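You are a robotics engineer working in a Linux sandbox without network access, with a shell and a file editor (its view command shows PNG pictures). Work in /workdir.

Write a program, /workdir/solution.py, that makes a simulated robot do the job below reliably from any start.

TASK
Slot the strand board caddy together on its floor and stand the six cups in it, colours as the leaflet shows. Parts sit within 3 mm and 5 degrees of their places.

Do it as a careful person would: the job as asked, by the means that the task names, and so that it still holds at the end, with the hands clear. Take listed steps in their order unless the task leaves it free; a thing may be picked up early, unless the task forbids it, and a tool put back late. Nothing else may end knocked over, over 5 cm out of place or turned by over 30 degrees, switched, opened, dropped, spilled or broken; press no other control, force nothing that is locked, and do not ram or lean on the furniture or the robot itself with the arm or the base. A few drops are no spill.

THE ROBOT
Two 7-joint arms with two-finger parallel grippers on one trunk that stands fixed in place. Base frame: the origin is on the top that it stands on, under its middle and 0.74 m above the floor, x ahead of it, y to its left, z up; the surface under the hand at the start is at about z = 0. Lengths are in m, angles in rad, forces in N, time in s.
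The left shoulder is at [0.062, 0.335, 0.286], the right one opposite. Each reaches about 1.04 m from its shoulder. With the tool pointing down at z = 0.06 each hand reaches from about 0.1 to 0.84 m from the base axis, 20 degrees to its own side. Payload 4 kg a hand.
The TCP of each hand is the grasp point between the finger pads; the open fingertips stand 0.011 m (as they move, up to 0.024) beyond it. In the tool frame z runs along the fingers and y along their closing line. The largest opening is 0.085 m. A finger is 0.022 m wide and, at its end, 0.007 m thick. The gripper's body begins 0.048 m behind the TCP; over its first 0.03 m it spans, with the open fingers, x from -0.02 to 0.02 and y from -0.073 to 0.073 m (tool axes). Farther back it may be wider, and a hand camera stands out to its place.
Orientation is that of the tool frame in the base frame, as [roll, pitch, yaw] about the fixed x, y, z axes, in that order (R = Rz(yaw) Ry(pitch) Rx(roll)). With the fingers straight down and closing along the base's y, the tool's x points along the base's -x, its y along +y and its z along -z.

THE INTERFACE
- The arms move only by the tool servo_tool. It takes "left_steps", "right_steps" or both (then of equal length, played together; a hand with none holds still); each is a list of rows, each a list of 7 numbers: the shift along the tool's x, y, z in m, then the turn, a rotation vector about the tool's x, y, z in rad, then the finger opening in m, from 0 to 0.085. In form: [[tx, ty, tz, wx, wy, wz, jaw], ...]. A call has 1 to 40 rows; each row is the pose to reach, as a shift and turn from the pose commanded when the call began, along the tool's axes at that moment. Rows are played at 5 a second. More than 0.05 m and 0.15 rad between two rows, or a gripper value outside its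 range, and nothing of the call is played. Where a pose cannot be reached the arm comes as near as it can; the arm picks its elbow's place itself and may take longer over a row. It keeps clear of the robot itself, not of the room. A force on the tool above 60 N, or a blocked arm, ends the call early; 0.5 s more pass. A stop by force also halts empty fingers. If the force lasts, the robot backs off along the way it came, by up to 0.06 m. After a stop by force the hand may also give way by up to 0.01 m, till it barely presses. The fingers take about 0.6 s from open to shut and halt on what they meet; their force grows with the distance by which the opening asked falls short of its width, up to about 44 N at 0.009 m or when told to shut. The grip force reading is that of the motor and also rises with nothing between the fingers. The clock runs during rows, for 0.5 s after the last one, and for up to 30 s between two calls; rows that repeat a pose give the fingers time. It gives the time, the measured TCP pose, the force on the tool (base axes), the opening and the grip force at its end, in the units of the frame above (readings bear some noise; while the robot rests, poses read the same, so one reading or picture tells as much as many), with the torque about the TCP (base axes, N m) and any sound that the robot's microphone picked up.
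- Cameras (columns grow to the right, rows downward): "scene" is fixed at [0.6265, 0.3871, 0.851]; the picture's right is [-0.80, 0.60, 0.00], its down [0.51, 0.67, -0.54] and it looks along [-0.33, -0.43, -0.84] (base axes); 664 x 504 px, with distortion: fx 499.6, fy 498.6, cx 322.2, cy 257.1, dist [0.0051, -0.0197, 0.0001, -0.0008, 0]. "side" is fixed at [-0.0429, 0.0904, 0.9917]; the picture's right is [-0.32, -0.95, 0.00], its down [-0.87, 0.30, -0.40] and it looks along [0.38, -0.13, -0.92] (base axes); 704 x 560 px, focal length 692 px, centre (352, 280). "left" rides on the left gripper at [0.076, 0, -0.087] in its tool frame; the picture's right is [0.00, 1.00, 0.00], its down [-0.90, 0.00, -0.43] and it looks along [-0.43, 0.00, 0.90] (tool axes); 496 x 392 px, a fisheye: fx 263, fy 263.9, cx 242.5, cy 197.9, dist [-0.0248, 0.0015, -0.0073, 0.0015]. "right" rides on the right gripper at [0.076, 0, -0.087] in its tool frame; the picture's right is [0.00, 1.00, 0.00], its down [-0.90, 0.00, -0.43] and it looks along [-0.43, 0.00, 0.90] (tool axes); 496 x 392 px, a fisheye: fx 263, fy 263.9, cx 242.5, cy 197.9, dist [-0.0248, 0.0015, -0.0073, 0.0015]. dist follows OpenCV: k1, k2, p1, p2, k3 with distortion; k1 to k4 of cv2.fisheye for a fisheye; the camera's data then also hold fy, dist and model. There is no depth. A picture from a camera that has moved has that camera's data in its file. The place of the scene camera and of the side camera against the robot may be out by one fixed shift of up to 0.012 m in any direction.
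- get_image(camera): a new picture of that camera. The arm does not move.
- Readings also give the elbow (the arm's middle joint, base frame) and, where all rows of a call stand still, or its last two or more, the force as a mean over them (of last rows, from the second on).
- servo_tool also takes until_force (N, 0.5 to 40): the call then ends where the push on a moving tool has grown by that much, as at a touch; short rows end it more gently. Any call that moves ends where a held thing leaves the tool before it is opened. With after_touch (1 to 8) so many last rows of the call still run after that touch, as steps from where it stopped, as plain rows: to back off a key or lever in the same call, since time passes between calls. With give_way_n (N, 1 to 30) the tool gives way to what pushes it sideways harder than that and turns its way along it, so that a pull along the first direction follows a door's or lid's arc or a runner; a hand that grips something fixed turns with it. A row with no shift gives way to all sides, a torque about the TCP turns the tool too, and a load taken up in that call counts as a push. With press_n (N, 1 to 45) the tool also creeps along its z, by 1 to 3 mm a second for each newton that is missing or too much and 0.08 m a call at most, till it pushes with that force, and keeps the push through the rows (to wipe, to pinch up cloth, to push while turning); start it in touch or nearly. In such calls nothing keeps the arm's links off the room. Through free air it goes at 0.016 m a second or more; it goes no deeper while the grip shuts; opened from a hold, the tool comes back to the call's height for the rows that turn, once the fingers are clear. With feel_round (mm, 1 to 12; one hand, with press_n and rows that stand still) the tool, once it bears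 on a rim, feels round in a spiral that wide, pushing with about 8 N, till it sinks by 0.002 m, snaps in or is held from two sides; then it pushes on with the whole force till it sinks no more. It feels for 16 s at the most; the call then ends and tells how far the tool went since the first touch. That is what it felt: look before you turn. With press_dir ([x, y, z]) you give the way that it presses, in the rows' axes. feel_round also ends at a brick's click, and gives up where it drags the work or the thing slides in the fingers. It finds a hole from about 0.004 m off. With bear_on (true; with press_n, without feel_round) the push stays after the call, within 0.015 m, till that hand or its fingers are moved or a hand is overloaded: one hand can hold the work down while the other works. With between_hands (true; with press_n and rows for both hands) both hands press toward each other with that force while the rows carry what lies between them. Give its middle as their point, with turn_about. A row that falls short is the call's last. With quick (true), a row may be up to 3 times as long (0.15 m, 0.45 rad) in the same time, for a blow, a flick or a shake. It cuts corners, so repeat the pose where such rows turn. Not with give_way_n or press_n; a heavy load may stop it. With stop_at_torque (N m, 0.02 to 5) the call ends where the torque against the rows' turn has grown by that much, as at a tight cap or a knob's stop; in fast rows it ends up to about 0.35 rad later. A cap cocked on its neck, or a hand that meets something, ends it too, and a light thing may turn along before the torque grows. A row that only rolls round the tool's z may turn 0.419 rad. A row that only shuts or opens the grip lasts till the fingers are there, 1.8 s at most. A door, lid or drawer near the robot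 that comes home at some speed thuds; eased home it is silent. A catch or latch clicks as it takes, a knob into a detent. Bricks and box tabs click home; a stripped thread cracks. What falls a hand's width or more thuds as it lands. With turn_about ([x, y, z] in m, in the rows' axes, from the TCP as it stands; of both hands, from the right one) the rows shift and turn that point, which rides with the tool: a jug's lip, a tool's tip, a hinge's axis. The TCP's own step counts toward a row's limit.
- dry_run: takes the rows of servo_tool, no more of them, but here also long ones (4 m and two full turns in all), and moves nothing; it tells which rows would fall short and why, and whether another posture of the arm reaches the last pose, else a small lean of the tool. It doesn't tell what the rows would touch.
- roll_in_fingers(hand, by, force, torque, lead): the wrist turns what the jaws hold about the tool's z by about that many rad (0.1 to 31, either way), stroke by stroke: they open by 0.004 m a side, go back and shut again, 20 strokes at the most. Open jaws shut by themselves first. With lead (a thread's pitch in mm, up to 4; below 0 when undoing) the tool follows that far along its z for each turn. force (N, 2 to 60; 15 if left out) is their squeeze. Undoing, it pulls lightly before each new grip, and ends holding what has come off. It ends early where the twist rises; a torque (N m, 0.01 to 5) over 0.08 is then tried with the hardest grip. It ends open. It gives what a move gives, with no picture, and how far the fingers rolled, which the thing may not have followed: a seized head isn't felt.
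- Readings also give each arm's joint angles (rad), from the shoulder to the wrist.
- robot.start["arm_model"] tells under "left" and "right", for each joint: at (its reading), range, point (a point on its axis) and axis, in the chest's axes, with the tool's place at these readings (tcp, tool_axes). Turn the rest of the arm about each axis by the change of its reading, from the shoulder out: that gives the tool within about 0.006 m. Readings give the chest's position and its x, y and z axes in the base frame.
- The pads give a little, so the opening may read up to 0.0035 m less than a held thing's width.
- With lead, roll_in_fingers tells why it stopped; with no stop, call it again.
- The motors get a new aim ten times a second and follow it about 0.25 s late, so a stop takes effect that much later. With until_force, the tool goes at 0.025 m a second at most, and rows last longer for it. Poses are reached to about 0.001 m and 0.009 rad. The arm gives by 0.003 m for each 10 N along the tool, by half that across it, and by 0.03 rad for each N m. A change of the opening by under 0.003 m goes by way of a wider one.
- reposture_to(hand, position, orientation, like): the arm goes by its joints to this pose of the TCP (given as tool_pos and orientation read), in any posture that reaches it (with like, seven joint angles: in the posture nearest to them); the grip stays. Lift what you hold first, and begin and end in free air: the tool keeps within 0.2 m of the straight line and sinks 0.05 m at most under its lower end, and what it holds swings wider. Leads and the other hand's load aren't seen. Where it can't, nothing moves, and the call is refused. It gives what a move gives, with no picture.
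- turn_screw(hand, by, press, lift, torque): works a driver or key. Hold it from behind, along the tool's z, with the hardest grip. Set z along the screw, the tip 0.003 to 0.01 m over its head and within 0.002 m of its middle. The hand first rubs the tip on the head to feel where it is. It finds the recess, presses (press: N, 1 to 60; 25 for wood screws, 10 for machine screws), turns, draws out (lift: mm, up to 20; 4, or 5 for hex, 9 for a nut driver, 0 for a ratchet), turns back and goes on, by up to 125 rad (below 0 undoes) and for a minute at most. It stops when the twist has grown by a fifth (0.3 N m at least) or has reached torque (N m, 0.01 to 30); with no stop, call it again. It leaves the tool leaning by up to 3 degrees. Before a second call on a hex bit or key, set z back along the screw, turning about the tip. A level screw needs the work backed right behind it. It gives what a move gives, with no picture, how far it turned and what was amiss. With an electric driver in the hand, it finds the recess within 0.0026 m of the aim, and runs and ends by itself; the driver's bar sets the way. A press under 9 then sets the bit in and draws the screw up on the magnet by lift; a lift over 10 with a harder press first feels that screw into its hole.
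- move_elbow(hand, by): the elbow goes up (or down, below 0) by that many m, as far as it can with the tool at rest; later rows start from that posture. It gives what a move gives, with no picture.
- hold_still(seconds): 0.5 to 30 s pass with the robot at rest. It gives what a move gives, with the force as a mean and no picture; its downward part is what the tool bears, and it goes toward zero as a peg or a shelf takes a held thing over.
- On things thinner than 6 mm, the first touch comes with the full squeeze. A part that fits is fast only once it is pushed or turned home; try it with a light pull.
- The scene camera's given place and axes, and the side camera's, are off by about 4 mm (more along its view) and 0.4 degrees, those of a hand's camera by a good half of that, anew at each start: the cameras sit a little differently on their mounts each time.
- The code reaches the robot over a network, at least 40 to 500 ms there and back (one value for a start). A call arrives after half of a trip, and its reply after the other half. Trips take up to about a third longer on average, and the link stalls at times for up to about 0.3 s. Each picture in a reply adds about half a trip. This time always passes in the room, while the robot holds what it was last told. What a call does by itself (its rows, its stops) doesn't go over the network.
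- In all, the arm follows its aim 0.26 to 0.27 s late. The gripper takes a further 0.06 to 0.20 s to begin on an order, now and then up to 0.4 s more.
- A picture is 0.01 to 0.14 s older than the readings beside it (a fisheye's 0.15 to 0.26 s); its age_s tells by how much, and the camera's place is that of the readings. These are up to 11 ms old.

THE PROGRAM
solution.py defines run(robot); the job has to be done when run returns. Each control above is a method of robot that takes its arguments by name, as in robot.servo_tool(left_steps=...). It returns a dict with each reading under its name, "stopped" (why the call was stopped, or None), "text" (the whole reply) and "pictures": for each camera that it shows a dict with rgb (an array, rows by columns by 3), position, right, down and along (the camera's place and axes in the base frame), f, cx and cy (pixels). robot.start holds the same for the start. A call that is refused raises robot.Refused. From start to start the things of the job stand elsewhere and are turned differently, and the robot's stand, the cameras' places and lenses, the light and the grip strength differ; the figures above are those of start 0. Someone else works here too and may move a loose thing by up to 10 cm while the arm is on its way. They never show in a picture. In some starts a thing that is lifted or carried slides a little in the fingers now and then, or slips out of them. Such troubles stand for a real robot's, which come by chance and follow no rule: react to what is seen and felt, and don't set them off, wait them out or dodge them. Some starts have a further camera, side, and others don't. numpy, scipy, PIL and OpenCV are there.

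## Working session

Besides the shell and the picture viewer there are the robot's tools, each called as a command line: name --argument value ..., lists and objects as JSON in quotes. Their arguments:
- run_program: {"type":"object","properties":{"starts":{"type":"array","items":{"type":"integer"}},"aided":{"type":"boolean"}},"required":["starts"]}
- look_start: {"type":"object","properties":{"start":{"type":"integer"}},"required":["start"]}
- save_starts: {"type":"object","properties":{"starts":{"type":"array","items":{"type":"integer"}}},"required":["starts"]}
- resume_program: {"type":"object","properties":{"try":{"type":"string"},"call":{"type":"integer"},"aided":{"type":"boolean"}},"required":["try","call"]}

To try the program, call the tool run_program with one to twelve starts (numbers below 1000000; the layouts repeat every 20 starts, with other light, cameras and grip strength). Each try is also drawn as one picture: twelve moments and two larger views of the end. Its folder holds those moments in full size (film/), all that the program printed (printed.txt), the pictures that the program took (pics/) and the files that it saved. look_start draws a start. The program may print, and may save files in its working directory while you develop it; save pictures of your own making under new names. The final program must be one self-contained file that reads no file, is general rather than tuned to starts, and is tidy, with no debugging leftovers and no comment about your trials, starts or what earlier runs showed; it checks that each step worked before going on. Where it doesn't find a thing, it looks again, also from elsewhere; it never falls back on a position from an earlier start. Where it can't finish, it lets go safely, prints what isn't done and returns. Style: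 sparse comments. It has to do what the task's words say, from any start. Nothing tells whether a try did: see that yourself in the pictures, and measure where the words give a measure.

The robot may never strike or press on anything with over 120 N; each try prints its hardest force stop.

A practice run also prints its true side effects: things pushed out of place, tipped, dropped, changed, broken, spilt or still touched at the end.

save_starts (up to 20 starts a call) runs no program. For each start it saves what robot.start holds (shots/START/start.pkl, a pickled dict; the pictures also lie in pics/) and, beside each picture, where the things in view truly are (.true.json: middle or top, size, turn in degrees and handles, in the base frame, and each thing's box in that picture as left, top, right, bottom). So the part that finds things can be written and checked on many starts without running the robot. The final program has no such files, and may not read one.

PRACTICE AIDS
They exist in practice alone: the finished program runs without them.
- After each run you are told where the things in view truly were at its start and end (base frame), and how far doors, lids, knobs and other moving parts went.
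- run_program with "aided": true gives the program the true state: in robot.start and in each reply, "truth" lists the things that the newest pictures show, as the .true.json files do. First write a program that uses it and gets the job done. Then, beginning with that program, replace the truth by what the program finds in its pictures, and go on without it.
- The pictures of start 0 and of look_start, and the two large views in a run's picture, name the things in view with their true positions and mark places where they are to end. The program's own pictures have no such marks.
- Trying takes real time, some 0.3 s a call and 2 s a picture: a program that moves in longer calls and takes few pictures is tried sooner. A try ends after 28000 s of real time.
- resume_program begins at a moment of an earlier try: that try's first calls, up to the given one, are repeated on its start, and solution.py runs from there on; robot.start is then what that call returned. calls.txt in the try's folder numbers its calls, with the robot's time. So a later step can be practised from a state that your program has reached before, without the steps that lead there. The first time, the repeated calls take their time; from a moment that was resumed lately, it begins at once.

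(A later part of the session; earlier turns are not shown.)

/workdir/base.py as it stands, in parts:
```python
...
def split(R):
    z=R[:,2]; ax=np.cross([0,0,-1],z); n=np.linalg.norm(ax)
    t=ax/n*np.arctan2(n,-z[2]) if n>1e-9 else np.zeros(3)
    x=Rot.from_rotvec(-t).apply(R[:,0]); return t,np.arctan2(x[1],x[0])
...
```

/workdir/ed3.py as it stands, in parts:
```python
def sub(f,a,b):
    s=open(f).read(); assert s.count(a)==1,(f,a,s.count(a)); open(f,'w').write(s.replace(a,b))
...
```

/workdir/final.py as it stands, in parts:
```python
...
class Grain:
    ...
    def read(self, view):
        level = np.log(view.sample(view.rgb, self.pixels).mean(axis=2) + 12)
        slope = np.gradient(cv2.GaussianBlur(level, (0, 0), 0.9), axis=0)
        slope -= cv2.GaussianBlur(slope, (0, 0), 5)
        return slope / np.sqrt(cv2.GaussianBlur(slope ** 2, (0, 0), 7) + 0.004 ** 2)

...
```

```bash
cd /workdir; grep -n "NOTE\|TROUBLE" runs/050_start361/log.txt | tail -15 | cut -c1-170; grep -h "drawn away\|ease out\|blocked\|withdraw" runs/050_*/log.txt | cut -c1-150; sed -n '/^def find_cup/,/^def /p' src/c_z_fallen.py; grep -A3 "dropped blue" runs/050_start361/log.txt | tail -3| cut -c1-100;  grep -B3 "TROUBLE" runs/050_start361/log.txt | head -4 | cut -c1-100
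```

```text
211:680 NOTE recover the blue cup slipped out of the right hand
228:708 NOTE found blue cup 0.00 [  61. -362.   32.] [ 0. -1.  0.] spot [ 341. -130.   30.]
245:742 NOTE found blue cup 0.00 [  61. -410.   48.] [0.48 0.   0.88] spot [ 341. -130.   30.]
261:785 NOTE found blue cup 1.14 [ 603. -419.  114.] [-0.23  0.89  0.39] spot [ 341. -130.   30.]
273:832 NOTE found blue cup 1.85 [ 695. -556.   26.] [ 0.99 -0.11  0.07] spot [ 603. -419.   30.]
274:873 NOTE found blue cup 0.00 [ 695. -556.   26.] [ 0.99 -0.11  0.07] spot [ 695. -556.   30.]
290:912 NOTE found blue cup 0.00 [  61. -210.  122.] [-0.32 -0.56  0.77] spot [341.  70.  30.]
306:954 NOTE found blue cup 1.93 [ 654. -543.   64.] [ 0.96 -0.11  0.27] spot [ 341. -330.   30.]
307:982 NOTE found blue cup 0.00 [ 654. -543.   64.] [ 0.96 -0.11  0.27] spot [ 654. -543.   30.]
308:982 TROUBLE the blue cup has fallen and is not to be seen None
335:1060 NOTE dropped red cup 1 1 [183.8 -44.  177.1] now [183.6 -43.9 176.7] 
336:1062 NOTE recover the red cup slipped out of the right hand
351:1094 NOTE found red cup 1.89 [  92. -124.   31.] [0. 0. 1.] spot [184. -44.  30.]
407:1215 TROUBLE a blue cup is missing None
438:1244 TROUBLE a blue cup is missing None
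400 NOTE withdraw right [ 156.9  235.7  193.4 2393.1 1869.   120.1] [ 1.43  0.73 -0.08  1.16  0.19  1.28 -0.22]
1046 NOTE ease out 0.07 (0, -1, 0)
396 NOTE ease out 0.02 (0, -1, 1)
259 NOTE drawn away 0.03597353919641985
1141 NOTE withdraw right [  329.5  -194.5    95.  -1652.8 -1530.6  -962.8] [-0.93  0.99 -0.6   2.39 -0.99  0.56  2.97]
def find_cup(body, pairs, scene, spot):
    """Set a cup to where it lies in these pairs of views; gives how sure that is, from 0 to 2."""
    views, images = [view for pair in pairs for view in pair], []
    for view in views:
        image = worth(-0.4, table=-1, **{body.colour: 1})[label(view)]
        for other in scene:
            if other.colour in (body.colour, 'paper'):
                image[(cv2.dilate(silhouette(view, other), np.ones((5, 5))) > 0) & (image > 0)] = 0
        images.append(image)
    marks = np.arange(-0.28, 0.28, 0.005)
    grid = lattice(spot[0] + marks, spot[1] + marks, np.arange(0.025, 0.12, 0.007))
    votes = sum(view.sample(cv2.blur(image, (31, 31)), view.project(grid)) for view, image in zip(views, images))
    centre, middle = grid[np.unravel_index(votes.argmax(), votes.shape)], shift(z=CUP_TOP / 2)

    def cover(T):
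        body.local = T @ inv(middle)
        return sum(cv2.sumElems(image * silhouette(view, body))[0] for view, image in zip(views, images))

    def climb(T):
        best = cover(T)
        for size in (0.008, 0.004, 0.004, 0.002):
            for step in size * np.vstack([np.eye(6), -np.eye(6)]) * (1, 1, 1, 30, 30, 30):
                while (score := cover(nudged := shift(*step[:3]) @ T @ frame(turn=step[3:]))) > best:
                    best, T = score, nudged
        return best, T
    turns = [frame(centre, turn) for turn in itertools.product((-0.5, 0, 0.5), (-0.5, 0, 0.5), (-0.5, 0, 0.5))]
    block = max((climb(T) for T in sorted(turns, key=cover)[-3:]), key=lambda guess: guess[0])[1]
    found = []
    for turn in np.pi / 2 * np.array([(0, 0, 0), (1, 0, 0), (-1, 0, 0), (0, 1, 0), (0, -1, 0), (2, 0, 0)]):
        body.local = climb(block @ frame(turn=turn))[1] @ inv(middle)
        fit = Fit(views, [body], scene, {body: ANY_WAY}, ROUGH[1:])
        sunk = min(0, apply(body.local, body.shape.corners)[:, 2].min() + 0.004)
        LOG('say', '   guess', 'ag %.2f %d' % fit.agreement(), 'cover %.0f' % cover(body.local @ middle), 'sunk %.1f' % (sunk * 1000), mm(body.local @ middle)[:3], body.local[:3, 2].round(2))
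        found.append((fit.agreement()[0] + likeness(views, [body], scene)[0] + 20 * sunk, body.local))
    score, pose = max(found, key=lambda guess: guess[0])
    body.local = max((pose @ flat(0, 0, turn) for turn in body.turns), key=lambda T: T[2, 1])
    return score
680 NOTE recover the blue cup slipped out of the right hand
   keep#95 fallen
   keep#96 fallen
954    guess ag 0.97 32 cover 205 sunk 0.0 [ 657.2 -544.5   62.8] [-0.04 -0.25 -0.97]
954 NOTE found blue cup 1.93 [ 654. -543.   64.] [ 0.96 -0.11  0.27] spot [ 341. -330.   30.]
982 NOTE found blue cup 0.00 [ 654. -543.   64.] [ 0.96 -0.11  0.27] spot [ 654. -543.   30.]
982 TROUBLE the blue cup has fallen and is not to be seen None
```

```bash
cd /workdir && ls && cat build.sh strip.py && wc -l src/*.py
```

```text
bak
base.py
build.sh
ck
dev_tail.py
dv.py
ed1.py
ed10.py
ed11.py
ed12.py
ed13.py
ed14.py
ed15.py
ed2.py
ed3.py
ed4.py
ed5.py
ed6.py
ed7.py
ed8.py
ed9.py
fake.py
final.py
fits.py
fs.py
o1.txt
o2.txt
pecks.py
pics
runs
scan.py
shots
show_truth.py
solution.py
src
start0
strip.py
t1.py
t10.py
t11.py
t12.py
t13.py
t14.py
t15.py
t16.py
t17.py
t18.py
t19.py
t2.py
t20.py
t21.py
t22.py
t23.py
t24.py
t25.py
t26.py
t27.py
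t28.py
t29.py
t3.py
t30.py
t31.py
t32.py
t33.py
t34.py
t35.py
t36.py
t37.py
t38.py
t39.py
t4.py
t40.py
t41.py
t42.py
t43.py
t44.py
t45.py
t46.py
t47.py
t48.py
t49.py
t5.py
t50.py
t51.py
t52.py
t53.py
t54.py
t55.py
t56.py
t57.py
t58.py
t59.py
t6.py
t60.py
t61.py
t62.py
t63.py
t64.py
t65.py
t66.py
t67.py
t68.py
t69.py
t7.py
t70.py
t71.py
t72.py
t73.py
t74.py
t75.py
t76.py
t77.py
t8.py
t80.py
t81.py
t82.py
t83.py
t9.py
tidy1.py
v
vis.py
x1.py
x10.py
x11.py
x12.py
x13.py
x2.py
x3.py
x4.py
x5.py
x6.py
x6a.py
x7.py
x8.py
x9.py
#!/bin/bash
cd /workdir; cat src/*.py > solution.py; for f in "$@"; do cat $f >> solution.py; done
"""src/*.py -> final.py without the development logging."""
import ast, glob, re, builtins, symtable
src=''.join(open(f).read() for f in sorted(glob.glob('/workdir/src/*.py')))
lines=[l for l in src.split('\n') if not (re.match(r'\s*(for .*: )?LOG\(',l) or l.endswith('# LOG'))]
out='\n'.join(lines)
tree=ast.parse(out)
open('/workdir/final.py','w').write(out)
assert 'LOG' not in out and 'JOB' not in out
top=symtable.symtable(out,'f','exec'); glob_names={s.get_name() for s in top.get_symbols() if s.is_assigned() or s.is_imported() or s.is_namespace()}
def walk(t):
    for s in t.get_symbols():
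        n=s.get_name()
        if s.is_referenced() and s.is_global() and n not in glob_names and not hasattr(builtins,n): print('UNDEFINED',n,t.get_name())
    for c in t.get_children(): walk(c)
walk(top)
for f in ast.walk(tree):
    if isinstance(f,ast.FunctionDef):
        stores={n.id for n in ast.walk(f) if isinstance(n,ast.Name) and isinstance(n.ctx,ast.Store)}|{a.arg for a in f.args.args}
        loads={n.id for n in ast.walk(f) if isinstance(n,ast.Name) and isinstance(n.ctx,ast.Load)}
        for n in stores-loads-{'_','self'}: print('unused local',n,'in',f.name)
loads=[n.id for n in ast.walk(tree) if isinstance(n,ast.Name) and isinstance(n.ctx,ast.Load)]+[n.attr for n in ast.walk(tree) if isinstance(n,ast.Attribute) and isinstance(n.ctx,ast.Load)]
defs=glob_names|{f.name for f in ast.walk(tree) if isinstance(f,ast.FunctionDef)}|{n.attr for n in ast.walk(tree) if isinstance(n,ast.Attribute) and isinstance(n.ctx,ast.Store)}
print('unused',sorted(n for n in defs if n not in loads and not n.startswith('__')))
print(len(lines),'lines; longer than 130:',sum(len(l)>130 for l in lines),'longest',max(map(len,lines)))
   320 src/a_geom.py
   219 src/b_vision.py
    48 src/b_z_grain.py
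   239 src/c_find.py
   168 src/c_z_fallen.py
   248 src/d_motion.py
   203 src/e_driver.py
   217 src/f_watch.py
   377 src/g_plan.py
   490 src/h_job.py
  2529 total
```

```bash
cd /workdir && cat src/f_watch.py
```

```text
# ---------------------------------------------------------------- keeping track

IN_FINGERS = np.array([0.003, 0.0005, 0.006, 0.005, 0.06, 0.005])


class Watcher(Driver):
    """Finds the things and follows where they go."""

    def family(self, root):
        return [b for b in self.things if root in lineage(b)]

    def roots(self):
        return [b for b in self.things if b.parent is None and not b.astray and b.kind not in ('foot', 'leaflet')]

    def over(self, arm, point, z, yaw):
        way = point[:2] - arm.shoulder[:2]
        return arm.from_polar(np.clip(np.linalg.norm(way), 0.24, 0.64), np.arctan2(way[1], way[0]), z, yaw, 0, 0)

    def survey(self):
        views = [self.as_view(name, picture) for name, picture in self.robot.start['pictures'].items()]
        for arm in sorted(self.arms, key=lambda a: a.pose[1, 3] / a.shoulder[1]):
            self.get_ready(arm)
        for radius, bearing, yaw in ((0.27, -0.35, 1.9), (0.3, -0.6, -1.0), (0.4, 0.0, -1.9)):
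            for arm in self.arms:
                side = np.sign(arm.shoulder[1])
                for goal in (arm.from_polar(radius, bearing * side, 0.42, yaw * side, 0, 0), arm.ready):
                    if self.travel(arm, goal):
                        views.append(self.view(arm.name))
            views += [self.view(name) for name in self.fixed]
            found = Findings(views)
            LOG('survey', views, found)
            if not found.missing:
                break
        else:
            raise Trouble('not found: ' + ', '.join(found.missing))
        self.found, self.floor, self.rack, self.walls = found, found.floor, found.rack, found.table
        self.things += [found.floor, found.rack] + found.boards + found.cups + found.leaflets
        far, near = sorted(self.arms, key=lambda a: -np.linalg.norm(a.shoulder - self.rack.middle))
        self.face_rack(near, views)
        for arm in (far, near):
            self.take_arm(arm)
            self.calibrate(arm)

    def face_rack(self, arm, views):
        """Look at the rack from above till it is clear at which end the handle board stands."""
        for z, yaw in itertools.product((0.32, 0.26), (1.7, -1.7, 0)):
            if self.found.face_rack(views) > 0.55:
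                return
            if self.travel(arm, self.over(arm, self.rack.middle, z, yaw)):
                views.append(self.view(arm.name))
                LOG('keep', views[-1], 'NOTE rack end %.2f %.2f' % (self.found.face_rack(views[:-1]), self.found.face_rack(views)))
        if self.found.face_rack(views) < 0.25:
            raise Trouble('the boards in the rack cannot be told apart')

    def calibrate(self, arm):
        """See the floor from four sides to learn how the hand's camera sits."""
        for _ in range(3):
            views = []
            for yaw, z, back in ((1.9, 0.13, 0.0), (0.6, 0.2, 0.09), (-0.6, 0.13, 0.0), (-1.9, 0.2, 0.09)):
                goal = self.over(arm, self.floor.pose[:3, 3], z, yaw)
                if any(self.travel(arm, goal @ shift(x), 0.085) for x in (back, 0)):
                    views.append(self.view(arm.name))
            fit = Fit(views, [self.floor], self.things, {self.floor: PLANAR, arm.mount: MOUNT_PLAY}, ROUGH)
            LOG('calibrate', arm, views, fit)
            if len(views) > 1 and min(fit.agreement(view=view)[0] for view in views) > 0.6:
                return
            fit.undo()
            self.search(arm, self.floor)
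        raise Trouble(f'the {arm.name} camera does not agree with itself on the floor')

    def handy_arm(self, point, favoured, favour):
        return min(self.arms, key=lambda arm: abs(np.linalg.norm(arm.shoulder - point) - 0.5) - favour * (arm is favoured))

    def take_arm(self, arm):
        self.park(self.other(arm))
        self.unpark(arm)
        self.active = arm

    def rate(self, view, root, reaches):
        """Fit a thing to a view; gives how well its edges and colours bear the fit out, from 0 to 2."""
        family = self.family(root)
        fit = Fit([view], family, self.things, {root: PLANAR}, reaches)
        agreement, count = fit.agreement()
        self.last_fit = fit  # LOG
        return (agreement + likeness([view], family, self.things)[0]) * (count > 14 and agreement > 0.35)

    def locate(self, view, root, reaches=ROUGH):
        """Measure a thing where it was, or else find it round there."""
        was = root.local
        best_score, best = self.rate(view, root, reaches), root.local
        LOG('look', None, view, self.last_fit)
        if best_score < 1.65:
            chart = Chart([view], was[:2, 3] - 0.32, was[:2, 3] + 0.32)
            twins = [b for b in self.things if b is not root and (b.kind, b.colour) == (root.kind, root.colour)]
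            for _, T in standing_guesses(chart, root, 3):
                for turn in {'cup': (0, 0.5, -0.5), 'floor': (0,), 'rack': np.arange(4) * np.pi / 2}[root.kind]:
                    root.local = T @ flat(0, 0, turn)
                    score = self.rate(view, root, ROUGH) - 0.05 - 0.1 * (root is self.rack and apart(root.pose, was)[1] > 1)
                    free = all(apart(root.pose, b.pose)[0] > 0.04 for b in twins) and apart(root.pose, was)[0] < 0.2
                    if free and score > best_score and likeness([view], self.family(root), self.things)[1] > 0.3:
                        best, best_score = root.local, score
            LOG('say', 'refind', str(root), mm(inv(was) @ best), best_score)
        root.local = best if best_score > 1.25 else was
        return best_score > 1.25

    def search(self, arm, root):
        """Look for a thing from higher up and from other sides."""
        for z, yaw in ((0.3, 0.0), (0.34, 1.7), (0.34, -1.7)):
            if self.travel(arm, self.over(arm, root.pose[:3, 3], z, yaw)):
                if self.locate(self.view(arm.name), root):
                    return
        if root.kind != 'cup':
            raise Trouble(f'the {root} is not to be seen')
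        self.find_fallen(arm, root, [root.middle])

    def stereo_pairs(self, arm, spot, height):
        pairs = []
        for yaw in (1.9, 0, -1.9):
            goals = [self.over(arm, spot, height, yaw) @ shift(0.024, y) for y in (-0.025, 0.025)]
            pairs.append([self.view(arm.name) for goal in goals if self.travel(arm, goal, 0.085)])
        return [pair for pair in pairs if len(pair) == 2]

    def find_fallen(self, arm, body, spots):
        """Find a thing that may lie anyhow, first near these spots and then all round them."""
        body.parent, body.astray = None, True
        self.things = [b for b in self.things if b is not body]
        spots = list(spots) + [spots[0] + (x, y, 0) for x, y in ((0, 0.2), (0, -0.2), (0.15, 0), (-0.15, 0))]
        for attempt in range(8):
            spot = np.r_[spots[0][:2], 0.03]
            if attempt > 1:
                arm = self.handy_arm(spot, self.other(arm), 0.15 * (attempt == 2))
            self.take_arm(arm)
            pairs = self.stereo_pairs(arm, spot, 0.2) or self.stereo_pairs(arm, spot, 0.3)
            for view in itertools.chain(*pairs): LOG('keep', view, 'fallen')
            for root in self.roots() if pairs else ():
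                sights = [likeness(pair[:1], self.family(root), self.things)[1] for pair in pairs]
                if max(sights) > 0.6 and np.linalg.norm(root.middle - spot) < 0.3:
                    self.locate(pairs[np.argmax(sights)][0], root)
            score = (find_cup if body.kind == 'cup' else find_board)(body, pairs, self.things, spot) if pairs else 0
            LOG('say', 'NOTE found', str(body), '%.2f' % score, np.round(body.middle * 1000), body.pose[:3, 2].round(2), 'spot', np.round(spot * 1000))
            off = np.linalg.norm((body.middle - spot)[:2])
            if score > (1.45 if body.kind == 'cup' else 1.0) and off < 0.14:
                self.things.append(body)
                return
            spots = [body.middle] + spots[1:] if score > 0.9 and off > 0.07 else spots[1:] + spots[:1]
        raise Trouble(f'the {body} has fallen and is not to be seen')

    def look_round(self, arm, body, above, jaw):
        """Measure a thing that is astray from about the pose above its grip; False if it is not as expected."""
        views = [self.view(arm.name) for y in (-0.035, 0.035, 0) if self.travel(arm, above @ shift(0, y), jaw)]
        other, was = self.other(arm), body.local
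        scene, pads = self.things + [hand_body(other.pose, other.opening)], shift(z=tip_reach(other.opening) - 0.004)
        pivots = sorted(0.1 * np.arange(-12, 13), key=abs) if body is other.held else [0]
        for angle in pivots:
            body.local = pads @ frame(turn=(0, angle, 0)) @ inv(pads) @ was
            fit = Fit(views, [body], scene, {body: ANY_WAY / 3}, ROUGH)
            agreement, count = fit.agreement()
            LOG('look', arm, views, fit) if not angle or agreement > 0.7 else 0
            if agreement >= (0.7 if angle else 0.5) and count >= 30:
                LOG('say', 'NOTE pivoted', angle, mm(body.local @ inv(was))) if body is other.held else 0
                return True
        body.local = was
        return False

    def watch(self, view):
        """Follow things that are no longer where they stood; gives those that cannot be found in this view."""
        gone = []
        for root in self.roots():
            share, sight = likeness([view], self.family(root), self.things)
            if sight > 0.5 and share < 0.5 + 0.1 * (root.kind != 'cup'):
                LOG('say', 'amiss', str(root), share, sight)
                if not self.locate(view, root):
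                    gone.append(root)
        return gone

    def follow_held(self, arm, view):
        body = arm.held
        was = body.local
        if arm.grain is None:
            pads = Body('cup', np.eye(4), arm)
            body.parent = pads
            match = Fit([view], [body], self.things, {pads: IN_FINGERS}, ROUGH[1:]).agreement()[0]
            slide = twist(pads.local)
            turned, sunk = abs(slide[4]) > 0.055, arm.pose[2, :3] @ slide[:3] < -0.003
            body.parent = arm
            if match > 0.6 and (turned or sunk):
                body.local = frame(slide[:3], slide[3:] * turned) @ was
        else:
            pose, match = arm.grain.slid(view, was)
            body.local = pose if match > 0.25 else was
        LOG('held', body, was, match)

    def glance(self, arm, root):
        """Measure anew what the hand holds and the thing that it touches."""
        view = self.view(arm.name)
        self.follow_held(arm, view)
        fit = Fit([view], self.family(root), self.things, {root: PLANAR}, FINE)
        LOG('look', arm, view, fit)
        if fit.agreement()[0] < 0.55:
            fit.undo()

    def look(self, arm, root, reaches=FINE):
        """Measure a thing, and what the hand holds, anew; False if the thing was far from where it stood."""
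        view, was = self.view(arm.name), root.pose
        if arm.held:
            self.follow_held(arm, view)
        gone = self.watch(view) if self.locate(view, root, reaches) else [root]
        if gone:
            self.rise(arm, 0.05)
        for thing in gone:
            if thing is root or not arm.held:
                self.search(arm, thing)
        gone = [thing for thing in gone if thing is root or not arm.held]
        moved = np.linalg.norm(apply(root.pose, root.shape.corners) - apply(was, root.shape.corners), axis=1)
        return not gone and moved.max() < 0.015
```

```bash
cd /workdir && python - <<'E'
exec(open('ed3.py').read().split("sub('src")[0])
sub('src/f_watch.py',"if score > (1.45 if body.kind == 'cup' else 1.0) and off < 0.14:","if score > (1.45 if body.kind == 'cup' else 1.0) and off < (0.2 if score > 1.75 else 0.14):")
E
python strip.py && cp final.py solution.py && cp final.py bak/final_051.py && cp -r src bak/src_051 && grep -n "LOG\|NOTE\|open(\|truth\|start [0-9]" solution.py; python -c "import solution; print('ok')"; grep -n "#" solution.py | head -50; grep -n "print(" solution.py
```

```text
unused ['run']
2486 lines; longer than 130: 0 longest 126
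ok
11:# The kit, in metres.
31:# ---------------------------------------------------------------- frames
91:# ---------------------------------------------------------------- shapes
286:# ---------------------------------------------------------------- gripper
323:# ---------------------------------------------------------------- pictures
589:# ---------------------------------------------------------------- finding things
828:# ---------------------------------------------------------------- finding what has fallen
994:# ---------------------------------------------------------------- arms
1344:            if attempt in (1, 2, 3):  # The elbow drifts on a long way: go half of it and lift the elbow anew.
1436:# ---------------------------------------------------------------- keeping track
1640:# ---------------------------------------------------------------- grips and places
2016:# ---------------------------------------------------------------- handling
2279:# ---------------------------------------------------------------- the job
2383:            for part in sunk:  # It can be no lower than flat on the floor.
2450:                    print(f'Going on, though {trouble}.')
2481:        print(f'Stopped: {trouble}.')
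2485:    print(f'Not in place: {undone}.' if undone else 'The caddy is together and the six cups stand in it.')
```

run_program --starts '[1000,1001,1002,1003,1004,1005,1006,1007,1008,1009]'

```text
start 1000: the program ran to its end; ended at 676 s after 301 calls; force stops 0; side effects: none; picture: runs/051_start1000/film.png
truly, at the start (base frame, m): caddy floor middle [0.215, -0.099, 0.006], turned -10.0 degrees; caddy side middle [0.305, 0.167, 0.034], turned -87.0 degrees; caddy side middle [0.412, 0.173, 0.034], turned -87.0 degrees; cross board middle [0.341, 0.169, 0.028], turned -87.0 degrees; cross board middle [0.377, 0.171, 0.028], turned -87.0 degrees; cross board middle [0.448, 0.174, 0.028], turned -87.0 degrees; cross board middle [0.484, 0.176, 0.028], turned -87.0 degrees; handle board middle [0.52, 0.178, 0.066], turned -87.0 degrees; red parts cup middle [0.45, -0.012, 0.031], turned -160.0 degrees; red parts cup middle [0.352, -0.28, 0.031], turned -129.0 degrees; yellow parts cup middle [0.523, -0.374, 0.031], turned -163.0 degrees; yellow parts cup middle [0.297, -0.401, 0.031], turned -74.0 degrees; blue parts cup middle [0.502, -0.25, 0.031], turned 157.0 degrees; blue parts cup middle [0.413, -0.142, 0.031], turned -156.0 degrees; slotted board holder middle [0.412, 0.173, 0.011], turned -87.0 degrees; caddy leaflet middle [0.679, -0.049, 0.133], turned -91.0 degrees
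truly, at the end (base frame, m): caddy floor middle [0.217, -0.1, 0.006], turned -10.0 degrees; caddy side middle [0.228, -0.038, 0.029], turned -10.0 degrees; caddy side middle [0.206, -0.162, 0.029], turned 170.0 degrees; cross board middle [0.31, -0.117, 0.034], turned -100.0 degrees; cross board middle [0.248, -0.106, 0.034], turned -100.0 degrees; cross board middle [0.186, -0.095, 0.034], turned -100.0 degrees; cross board middle [0.124, -0.084, 0.034], turned -100.0 degrees; handle board middle [0.218, -0.101, 0.072], turned 170.0 degrees; red parts cup middle [0.15, -0.12, 0.043], turned 170.0 degrees; red parts cup middle [0.284, -0.08, 0.043], turned 170.0 degrees; yellow parts cup middle [0.223, -0.068, 0.043], turned -100.0 degrees; yellow parts cup middle [0.211, -0.131, 0.043], turned -10.0 degrees; blue parts cup middle [0.274, -0.141, 0.043], turned 170.0 degrees; blue parts cup middle [0.162, -0.058, 0.043], turned -100.0 degrees; slotted board holder middle [0.412, 0.173, 0.011], turned -87.0 degrees; flanged bush middle [0.25, -0.475, 0.015], turned -90.0 degrees
The caddy is together and the six cups stand in it.

start 1001: the program ran to its end; ended at 646 s after 289 calls; force stops 0; side effects: none; picture: runs/051_start1001/film.png
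truly, at the start (base frame, m): caddy floor middle [0.375, -0.048, 0.006], turned 79.0 degrees; caddy side middle [0.249, 0.245, 0.034], turned -94.0 degrees; caddy side middle [0.357, 0.238, 0.034], turned -94.0 degrees; cross board middle [0.285, 0.243, 0.028], turned -94.0 degrees; cross board middle [0.321, 0.24, 0.028], turned -94.0 degrees; cross board middle [0.393, 0.235, 0.028], turned -94.0 degrees; cross board middle [0.429, 0.233, 0.028], turned -94.0 degrees; handle board middle [0.465, 0.23, 0.066], turned -94.0 degrees; red parts cup middle [0.437, -0.41, 0.031], turned 43.0 degrees; red parts cup middle [0.127, -0.116, 0.031], turned 116.0 degrees; yellow parts cup middle [0.301, -0.227, 0.031], turned -161.0 degrees; yellow parts cup middle [0.251, -0.356, 0.031], turned 126.0 degrees; blue parts cup middle [0.44, -0.292, 0.031], turned 30.0 degrees; blue parts cup middle [0.136, -0.248, 0.031], turned -160.0 degrees; slotted board holder middle [0.357, 0.238, 0.011], turned -94.0 degrees; caddy leaflet middle [0.61, -0.074, 0.133], turned -91.0 degrees
truly, at the end (base frame, m): caddy floor middle [0.375, -0.048, 0.006], turned 80.0 degrees; caddy side middle [0.314, -0.036, 0.029], turned -100.0 degrees; caddy side middle [0.438, -0.059, 0.029], turned -100.0 degrees; cross board middle [0.359, -0.14, 0.034], turned 170.0 degrees; cross board middle [0.37, -0.078, 0.034], turned 170.0 degrees; cross board middle [0.381, -0.016, 0.034], turned 170.0 degrees; cross board middle [0.393, 0.046, 0.034], turned 170.0 degrees; handle board middle [0.376, -0.047, 0.072], turned -100.0 degrees; red parts cup middle [0.396, -0.116, 0.043], turned 80.0 degrees; red parts cup middle [0.356, 0.02, 0.043], turned 170.0 degrees; yellow parts cup middle [0.344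, -0.042, 0.043], turned 170.0 degrees; yellow parts cup middle [0.406, -0.053, 0.043], turned 169.0 degrees; blue parts cup middle [0.333, -0.104, 0.043], turned 80.0 degrees; blue parts cup middle [0.418, 0.008, 0.043], turned -102.0 degrees; caddy leaflet middle [0.61, -0.074, 0.133], turned -91.0 degrees; slotted board holder middle [0.356, 0.238, 0.011], turned -94.0 degrees
The caddy is together and the six cups stand in it.

start 1002: the program ran to its end; ended at 815 s after 301 calls; force stops 0; side effects: none; picture: runs/051_start1002/film.png
truly, at the start (base frame, m): caddy floor middle [0.315, -0.15, 0.006], turned -90.0 degrees; caddy side middle [0.159, 0.162, 0.034], turned -87.0 degrees; caddy side middle [0.267, 0.168, 0.034], turned -87.0 degrees; cross board middle [0.195, 0.164, 0.028], turned -87.0 degrees; cross board middle [0.231, 0.166, 0.028], turned -87.0 degrees; cross board middle [0.303, 0.17, 0.028], turned -87.0 degrees; cross board middle [0.339, 0.173, 0.028], turned -87.0 degrees; handle board middle [0.375, 0.175, 0.066], turned -87.0 degrees; red parts cup middle [0.171, -0.203, 0.031], turned -60.0 degrees; red parts cup middle [0.254, -0.382, 0.031], turned -91.0 degrees; yellow parts cup middle [0.404, -0.523, 0.031], turned 57.0 degrees; yellow parts cup middle [0.267, -0.463, 0.031], turned -77.0 degrees; blue parts cup middle [0.444, -0.218, 0.031], turned 93.0 degrees; blue parts cup middle [0.457, -0.371, 0.031], turned -22.0 degrees; spacer sleeve middle [0.335, -0.565, 0.011], turned -90.0 degrees; caddy leaflet middle [0.598, -0.088, 0.133], turned -92.0 degrees
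truly, at the end (base frame, m): caddy floor middle [0.317, -0.148, 0.006], turned -90.0 degrees; caddy side middle [0.254, -0.148, 0.029], turned -90.0 degrees; caddy side middle [0.38, -0.148, 0.029], turned -90.0 degrees; cross board middle [0.317, -0.117, 0.034], turned 180.0 degrees; cross board middle [0.317, -0.18, 0.034], turned 180.0 degrees; cross board middle [0.317, -0.243, 0.034], turned 180.0 degrees; cross board middle [0.317, -0.054, 0.034], turned 180.0 degrees; handle board middle [0.317, -0.148, 0.072], turned -90.0 degrees; red parts cup middle [0.286, -0.086, 0.043], turned 0.0 degrees; red parts cup middle [0.348, -0.211, 0.043], turned -90.0 degrees; yellow parts cup middle [0.349, -0.148, 0.043], turned 90.0 degrees; yellow parts cup middle [0.287, -0.148, 0.043], turned 0.0 degrees; blue parts cup middle [0.286, -0.212, 0.043], turned 90.0 degrees; blue parts cup middle [0.349, -0.084, 0.043], turned 0.0 degrees; caddy leaflet middle [0.598, -0.088, 0.133], turned -92.0 degrees; slotted board holder middle [0.266, 0.168, 0.011], turned -87.0 degrees
The caddy is together and the six cups stand in it.

start 1003: the program ran to its end; ended at 753 s after 332 calls; force stops 0; side effects: none; picture: runs/051_start1003/film.png
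truly, at the start (base frame, m): caddy floor middle [0.415, -0.224, 0.006], turned -17.0 degrees; caddy side middle [0.148, 0.127, 0.034], turned -106.0 degrees; caddy side middle [0.252, 0.098, 0.034], turned -106.0 degrees; cross board middle [0.183, 0.117, 0.028], turned -106.0 degrees; cross board middle [0.217, 0.107, 0.028], turned -106.0 degrees; cross board middle [0.287, 0.088, 0.028], turned -106.0 degrees; cross board middle [0.321, 0.078, 0.028], turned -106.0 degrees; handle board middle [0.356, 0.068, 0.066], turned -106.0 degrees; red parts cup middle [0.209, -0.11, 0.031], turned 138.0 degrees; red parts cup middle [0.231, -0.394, 0.031], turned 144.0 degrees; yellow parts cup middle [0.352, -0.423, 0.031], turned 17.0 degrees; yellow parts cup middle [0.284, -0.517, 0.031], turned -168.0 degrees; blue parts cup middle [0.466, -0.387, 0.031], turned 89.0 degrees; blue parts cup middle [0.376, -0.538, 0.031], turned 132.0 degrees; spacer sleeve middle [0.385, -0.615, 0.011], turned -90.0 degrees; spacer sleeve middle [0.33, -0.615, 0.011], turned -90.0 degrees
truly, at the end (base frame, m): caddy floor middle [0.416, -0.222, 0.006], turned -17.0 degrees; caddy side middle [0.398, -0.283, 0.029], turned 163.0 degrees; caddy side middle [0.434, -0.162, 0.029], turned -17.0 degrees; cross board middle [0.447, -0.231, 0.034], turned -107.0 degrees; cross board middle [0.386, -0.213, 0.034], turned -107.0 degrees; cross board middle [0.326, -0.195, 0.034], turned -107.0 degrees; cross board middle [0.507, -0.249, 0.034], turned -107.0 degrees; handle board middle [0.417, -0.222, 0.072], turned 163.0 degrees; red parts cup middle [0.347, -0.234, 0.043], turned -16.0 degrees; red parts cup middle [0.486, -0.21, 0.043], turned 163.0 degrees; yellow parts cup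 middle [0.407, -0.253, 0.043], turned 74.0 degrees; yellow parts cup middle [0.425, -0.192, 0.043], turned -106.0 degrees; blue parts cup middle [0.468, -0.27, 0.043], turned 73.0 degrees; blue parts cup middle [0.365, -0.174, 0.043], turned 164.0 degrees; caddy leaflet middle [0.672, -0.236, 0.133], turned -88.0 degrees
The caddy is together and the six cups stand in it.

start 1004: the program ran to its end; ended at 707 s after 291 calls; force stops 0; side effects: none; picture: runs/051_start1004/film.png
truly, at the start (base frame, m): caddy floor middle [0.339, -0.183, 0.006], turned -103.0 degrees; caddy side middle [0.244, 0.091, 0.034], turned -73.0 degrees; caddy side middle [0.347, 0.123, 0.034], turned -73.0 degrees; cross board middle [0.278, 0.102, 0.028], turned -73.0 degrees; cross board middle [0.312, 0.113, 0.028], turned -73.0 degrees; cross board middle [0.381, 0.134, 0.028], turned -73.0 degrees; cross board middle [0.416, 0.145, 0.028], turned -73.0 degrees; handle board middle [0.45, 0.155, 0.066], turned -73.0 degrees; red parts cup middle [0.287, -0.53, 0.031], turned -53.0 degrees; red parts cup middle [0.581, -0.465, 0.031], turned 8.0 degrees; yellow parts cup middle [0.093, -0.188, 0.031], turned -104.0 degrees; yellow parts cup middle [0.161, -0.392, 0.031], turned -154.0 degrees; blue parts cup middle [0.48, -0.375, 0.031], turned -86.0 degrees; blue parts cup middle [0.323, -0.429, 0.031], turned 117.0 degrees; slotted board holder middle [0.347, 0.123, 0.011], turned -73.0 degrees; spacer sleeve middle [0.385, -0.615, 0.011], turned -90.0 degrees
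truly, at the end (base frame, m): caddy floor middle [0.34, -0.184, 0.006], turned -103.0 degrees; caddy side middle [0.401, -0.198, 0.029], turned -103.0 degrees; caddy side middle [0.279, -0.169, 0.029], turned -103.0 degrees; cross board middle [0.362, -0.091, 0.034], turned -13.0 degrees; cross board middle [0.348, -0.152, 0.034], turned -13.0 degrees; cross board middle [0.333, -0.214, 0.034], turned -13.0 degrees; cross board middle [0.319, -0.275, 0.034], turned -13.0 degrees; handle board middle [0.341, -0.183, 0.072], turned -103.0 degrees; red parts cup middle [0.356, -0.252, 0.043], turned -13.0 degrees; red parts cup middle [0.325, -0.116, 0.043], turned 77.0 degrees; yellow parts cup middle [0.309, -0.177, 0.043], turned -103.0 degrees; yellow parts cup middle [0.371, -0.192, 0.043], turned -103.0 degrees; blue parts cup middle [0.385, -0.13, 0.043], turned -13.0 degrees; blue parts cup middle [0.294, -0.237, 0.043], turned 166.0 degrees; caddy leaflet middle [0.67, -0.192, 0.133], turned -91.0 degrees; slotted board holder middle [0.347, 0.123, 0.011], turned -73.0 degrees
The caddy is together and the six cups stand in it.

start 1005: the program ran to its end; ended at 666 s after 307 calls; force stops 0; side effects: none; picture: runs/051_start1005/film.png
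truly, at the start (base frame, m): caddy floor middle [0.338, 0.013, 0.006], turned -95.0 degrees; caddy side middle [0.205, 0.332, 0.034], turned -103.0 degrees; caddy side middle [0.31, 0.307, 0.034], turned -103.0 degrees; cross board middle [0.24, 0.324, 0.028], turned -103.0 degrees; cross board middle [0.275, 0.315, 0.028], turned -103.0 degrees; cross board middle [0.345, 0.299, 0.028], turned -103.0 degrees; cross board middle [0.38, 0.29, 0.028], turned -103.0 degrees; handle board middle [0.415, 0.282, 0.066], turned -103.0 degrees; red parts cup middle [0.157, -0.057, 0.031], turned 54.0 degrees; red parts cup middle [0.428, -0.326, 0.031], turned -82.0 degrees; yellow parts cup middle [0.538, -0.316, 0.031], turned 94.0 degrees; yellow parts cup middle [0.335, -0.267, 0.031], turned -165.0 degrees; blue parts cup middle [0.437, -0.213, 0.031], turned -107.0 degrees; blue parts cup middle [0.225, -0.217, 0.031], turned -111.0 degrees; caddy leaflet middle [0.625, -0.003, 0.133], turned -82.0 degrees; slotted board holder middle [0.31, 0.307, 0.011], turned -103.0 degrees
truly, at the end (base frame, m): caddy floor middle [0.342, 0.011, 0.006], turned -94.0 degrees; caddy side middle [0.279, 0.015, 0.029], turned -94.0 degrees; caddy side middle [0.405, 0.005, 0.029], turned -94.0 degrees; cross board middle [0.335, -0.084, 0.034], turned 176.0 degrees; cross board middle [0.34, -0.022, 0.034], turned 176.0 degrees; cross board middle [0.345, 0.041, 0.034], turned 176.0 degrees; cross board middle [0.35, 0.104, 0.034], turned 176.0 degrees; handle board middle [0.343, 0.01, 0.072], turned -94.0 degrees; red parts cup middle [0.316, 0.075, 0.043], turned -4.0 degrees; red parts cup middle [0.369, -0.054, 0.043], turned -4.0 degrees; yellow parts cup middle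 [0.31, 0.013, 0.043], turned 176.0 degrees; yellow parts cup middle [0.373, 0.008, 0.043], turned -94.0 degrees; blue parts cup middle [0.306, -0.05, 0.043], turned -94.0 degrees; blue parts cup middle [0.378, 0.07, 0.043], turned -94.0 degrees; caddy leaflet middle [0.625, -0.003, 0.133], turned -82.0 degrees; slotted board holder middle [0.31, 0.307, 0.011], turned -103.0 degrees
The caddy is together and the six cups stand in it.

start 1006: the program ran to its end; ended at 849 s after 346 calls; force stops 0; side effects: none; picture: runs/051_start1006/film.png
truly, at the start (base frame, m): caddy floor middle [0.203, -0.154, 0.006], turned 100.0 degrees; caddy side middle [0.15, 0.16, 0.034], turned -82.0 degrees; caddy side middle [0.257, 0.175, 0.034], turned -82.0 degrees; cross board middle [0.186, 0.165, 0.028], turned -82.0 degrees; cross board middle [0.222, 0.17, 0.028], turned -82.0 degrees; cross board middle [0.293, 0.18, 0.028], turned -82.0 degrees; cross board middle [0.329, 0.185, 0.028], turned -82.0 degrees; handle board middle [0.364, 0.189, 0.066], turned -82.0 degrees; red parts cup middle [0.302, -0.361, 0.031], turned -38.0 degrees; red parts cup middle [0.268, -0.497, 0.031], turned -113.0 degrees; yellow parts cup middle [0.177, -0.446, 0.031], turned -19.0 degrees; yellow parts cup middle [0.175, -0.34, 0.031], turned -12.0 degrees; blue parts cup middle [0.374, -0.196, 0.031], turned -144.0 degrees; blue parts cup middle [0.429, -0.496, 0.031], turned -41.0 degrees; caddy leaflet middle [0.563, -0.11, 0.133], turned -90.0 degrees; spacer sleeve middle [0.285, -0.565, 0.011], turned -90.0 degrees
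truly, at the end (base frame, m): caddy floor middle [0.202, -0.152, 0.006], turned 100.0 degrees; caddy side middle [0.14, -0.163, 0.029], turned 100.0 degrees; caddy side middle [0.264, -0.141, 0.029], turned -80.0 degrees; cross board middle [0.186, -0.059, 0.034], turned -170.0 degrees; cross board middle [0.197, -0.121, 0.034], turned -170.0 degrees; cross board middle [0.219, -0.245, 0.034], turned -170.0 degrees; cross board middle [0.208, -0.183, 0.034], turned -170.0 degrees; handle board middle [0.202, -0.152, 0.072], turned -80.0 degrees; red parts cup middle [0.245, -0.208, 0.043], turned 10.0 degrees; red parts cup middle [0.161, -0.096, 0.043], turned 10.0 degrees; yellow parts cup middle [0.171, -0.158, 0.043], turned 10.0 degrees; yellow parts cup middle [0.233, -0.146, 0.043], turned -79.0 degrees; blue parts cup middle [0.222, -0.086, 0.043], turned -170.0 degrees; blue parts cup middle [0.183, -0.22, 0.043], turned 10.0 degrees; caddy leaflet middle [0.563, -0.11, 0.133], turned -90.0 degrees; slotted board holder middle [0.257, 0.175, 0.011], turned -82.0 degrees
The caddy is together and the six cups stand in it.

start 1007: the program ran to its end; ended at 730 s after 303 calls; force stops 0; side effects: none; picture: runs/051_start1007/film.png
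truly, at the start (base frame, m): caddy floor middle [0.327, -0.161, 0.006], turned -20.0 degrees; caddy side middle [0.271, 0.106, 0.034], turned -82.0 degrees; caddy side middle [0.378, 0.122, 0.034], turned -82.0 degrees; cross board middle [0.307, 0.111, 0.028], turned -82.0 degrees; cross board middle [0.342, 0.116, 0.028], turned -82.0 degrees; cross board middle [0.414, 0.127, 0.028], turned -82.0 degrees; cross board middle [0.449, 0.132, 0.028], turned -82.0 degrees; handle board middle [0.485, 0.137, 0.066], turned -82.0 degrees; red parts cup middle [0.196, -0.375, 0.031], turned -28.0 degrees; red parts cup middle [0.359, -0.428, 0.031], turned 18.0 degrees; yellow parts cup middle [0.413, -0.338, 0.031], turned -149.0 degrees; yellow parts cup middle [0.381, -0.525, 0.031], turned -61.0 degrees; blue parts cup middle [0.515, -0.358, 0.031], turned 172.0 degrees; blue parts cup middle [0.08, -0.49, 0.031], turned 159.0 degrees; slotted board holder middle [0.378, 0.122, 0.011], turned -82.0 degrees; caddy leaflet middle [0.679, -0.19, 0.133], turned -89.0 degrees
truly, at the end (base frame, m): caddy floor middle [0.33, -0.16, 0.006], turned -20.0 degrees; caddy side middle [0.351, -0.1, 0.029], turned -20.0 degrees; caddy side middle [0.308, -0.219, 0.029], turned -20.0 degrees; cross board middle [0.24, -0.128, 0.034], turned -110.0 degrees; cross board middle [0.299, -0.149, 0.034], turned -110.0 degrees; cross board middle [0.359, -0.17, 0.034], turned -110.0 degrees; cross board middle [0.418, -0.192, 0.034], turned -110.0 degrees; handle board middle [0.329, -0.16, 0.072], turned -20.0 degrees; red parts cup middle [0.261, -0.168, 0.043], turned 161.0 degrees; red parts cup middle [0.4, -0.151, 0.043], turned 70.0 degrees; yellow parts cup middle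 [0.341, -0.13, 0.043], turned -109.0 degrees; yellow parts cup middle [0.32, -0.189, 0.043], turned -20.0 degrees; blue parts cup middle [0.282, -0.109, 0.043], turned -109.0 degrees; blue parts cup middle [0.378, -0.211, 0.043], turned 160.0 degrees; caddy leaflet middle [0.679, -0.19, 0.133], turned -89.0 degrees; slotted board holder middle [0.377, 0.122, 0.011], turned -82.0 degrees
The caddy is together and the six cups stand in it.

start 1008: the program ran to its end; ended at 1029 s after 435 calls; force stops 0; side effects: none; picture: runs/051_start1008/film.png
truly, at the start (base frame, m): caddy floor middle [0.386, -0.038, 0.006], turned 86.0 degrees; caddy side middle [0.241, 0.257, 0.034], turned -69.0 degrees; caddy side middle [0.342, 0.296, 0.034], turned -69.0 degrees; cross board middle [0.275, 0.27, 0.028], turned -69.0 degrees; cross board middle [0.309, 0.283, 0.028], turned -69.0 degrees; cross board middle [0.376, 0.308, 0.028], turned -69.0 degrees; cross board middle [0.41, 0.321, 0.028], turned -69.0 degrees; handle board middle [0.443, 0.334, 0.066], turned -69.0 degrees; red parts cup middle [0.534, -0.29, 0.031], turned 157.0 degrees; red parts cup middle [0.401, -0.332, 0.031], turned 61.0 degrees; yellow parts cup middle [0.2, 0.014, 0.031], turned 37.0 degrees; yellow parts cup middle [0.053, -0.17, 0.031], turned 173.0 degrees; blue parts cup middle [0.429, -0.239, 0.031], turned 151.0 degrees; blue parts cup middle [0.096, -0.03, 0.031], turned 163.0 degrees; caddy leaflet middle [0.636, 0.078, 0.133], turned -87.0 degrees; slotted board holder middle [0.342, 0.296, 0.011], turned -69.0 degrees
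truly, at the end (base frame, m): caddy floor middle [0.39, -0.038, 0.006], turned 86.0 degrees; caddy side middle [0.327, -0.034, 0.029], turned 86.0 degrees; caddy side middle [0.453, -0.043, 0.029], turned -94.0 degrees; cross board middle [0.393, -0.007, 0.034], turned -4.0 degrees; cross board middle [0.397, 0.056, 0.034], turned -4.0 degrees; cross board middle [0.384, -0.133, 0.034], turned 176.0 degrees; cross board middle [0.388, -0.07, 0.034], turned 176.0 degrees; handle board middle [0.39, -0.039, 0.072], turned -94.0 degrees; red parts cup middle [0.418, -0.102, 0.043], turned 176.0 degrees; red parts cup middle [0.363, 0.027, 0.043], turned 87.0 degrees; yellow parts cup middle [0.359, -0.036, 0.043], turned -4.0 degrees; yellow parts cup middle [0.422, -0.04, 0.043], turned -4.0 degrees; blue parts cup middle [0.426, 0.021, 0.043], turned 176.0 degrees; blue parts cup middle [0.354, -0.099, 0.043], turned 177.0 degrees; caddy leaflet middle [0.636, 0.078, 0.133], turned -87.0 degrees; spacer sleeve middle [0.385, -0.415, 0.011], turned -90.0 degrees
The caddy is together and the six cups stand in it.

start 1009: the program ran to its end; ended at 693 s after 303 calls; force stops 0; side effects: none; picture: runs/051_start1009/film.png
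truly, at the start (base frame, m): caddy floor middle [0.233, -0.027, 0.006], turned -88.0 degrees; caddy side middle [0.19, 0.288, 0.034], turned -91.0 degrees; caddy side middle [0.298, 0.286, 0.034], turned -91.0 degrees; cross board middle [0.226, 0.287, 0.028], turned -91.0 degrees; cross board middle [0.262, 0.287, 0.028], turned -91.0 degrees; cross board middle [0.334, 0.286, 0.028], turned -91.0 degrees; cross board middle [0.37, 0.286, 0.028], turned -91.0 degrees; handle board middle [0.406, 0.285, 0.066], turned -91.0 degrees; red parts cup middle [0.041, -0.119, 0.031], turned -140.0 degrees; red parts cup middle [0.336, -0.216, 0.031], turned 42.0 degrees; yellow parts cup middle [0.394, -0.012, 0.031], turned 81.0 degrees; yellow parts cup middle [0.441, -0.39, 0.031], turned 91.0 degrees; blue parts cup middle [0.491, -0.241, 0.031], turned -8.0 degrees; blue parts cup middle [0.212, -0.247, 0.031], turned -102.0 degrees; slotted board holder middle [0.298, 0.286, 0.011], turned -91.0 degrees; caddy leaflet middle [0.568, 0.02, 0.133], turned -92.0 degrees
truly, at the end (base frame, m): caddy floor middle [0.232, -0.026, 0.006], turned -88.0 degrees; caddy side middle [0.169, -0.028, 0.029], turned -88.0 degrees; caddy side middle [0.295, -0.024, 0.029], turned -88.0 degrees; cross board middle [0.234, -0.057, 0.034], turned -178.0 degrees; cross board middle [0.231, 0.006, 0.034], turned -178.0 degrees; cross board middle [0.229, 0.069, 0.034], turned -178.0 degrees; cross board middle [0.236, -0.12, 0.034], turned -178.0 degrees; handle board middle [0.232, -0.026, 0.072], turned -88.0 degrees; red parts cup middle [0.266, -0.087, 0.043], turned -87.0 degrees; red parts cup middle [0.199, 0.036, 0.043], turned 92.0 degrees; yellow parts cup middle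 [0.265, -0.025, 0.043], turned 92.0 degrees; yellow parts cup middle [0.202, -0.026, 0.043], turned -178.0 degrees; blue parts cup middle [0.262, 0.038, 0.043], turned 92.0 degrees; blue parts cup middle [0.204, -0.09, 0.043], turned -88.0 degrees; caddy leaflet middle [0.568, 0.02, 0.133], turned -92.0 degrees; slotted board holder middle [0.298, 0.286, 0.011], turned -91.0 degrees
The caddy is together and the six cups stand in it.
```

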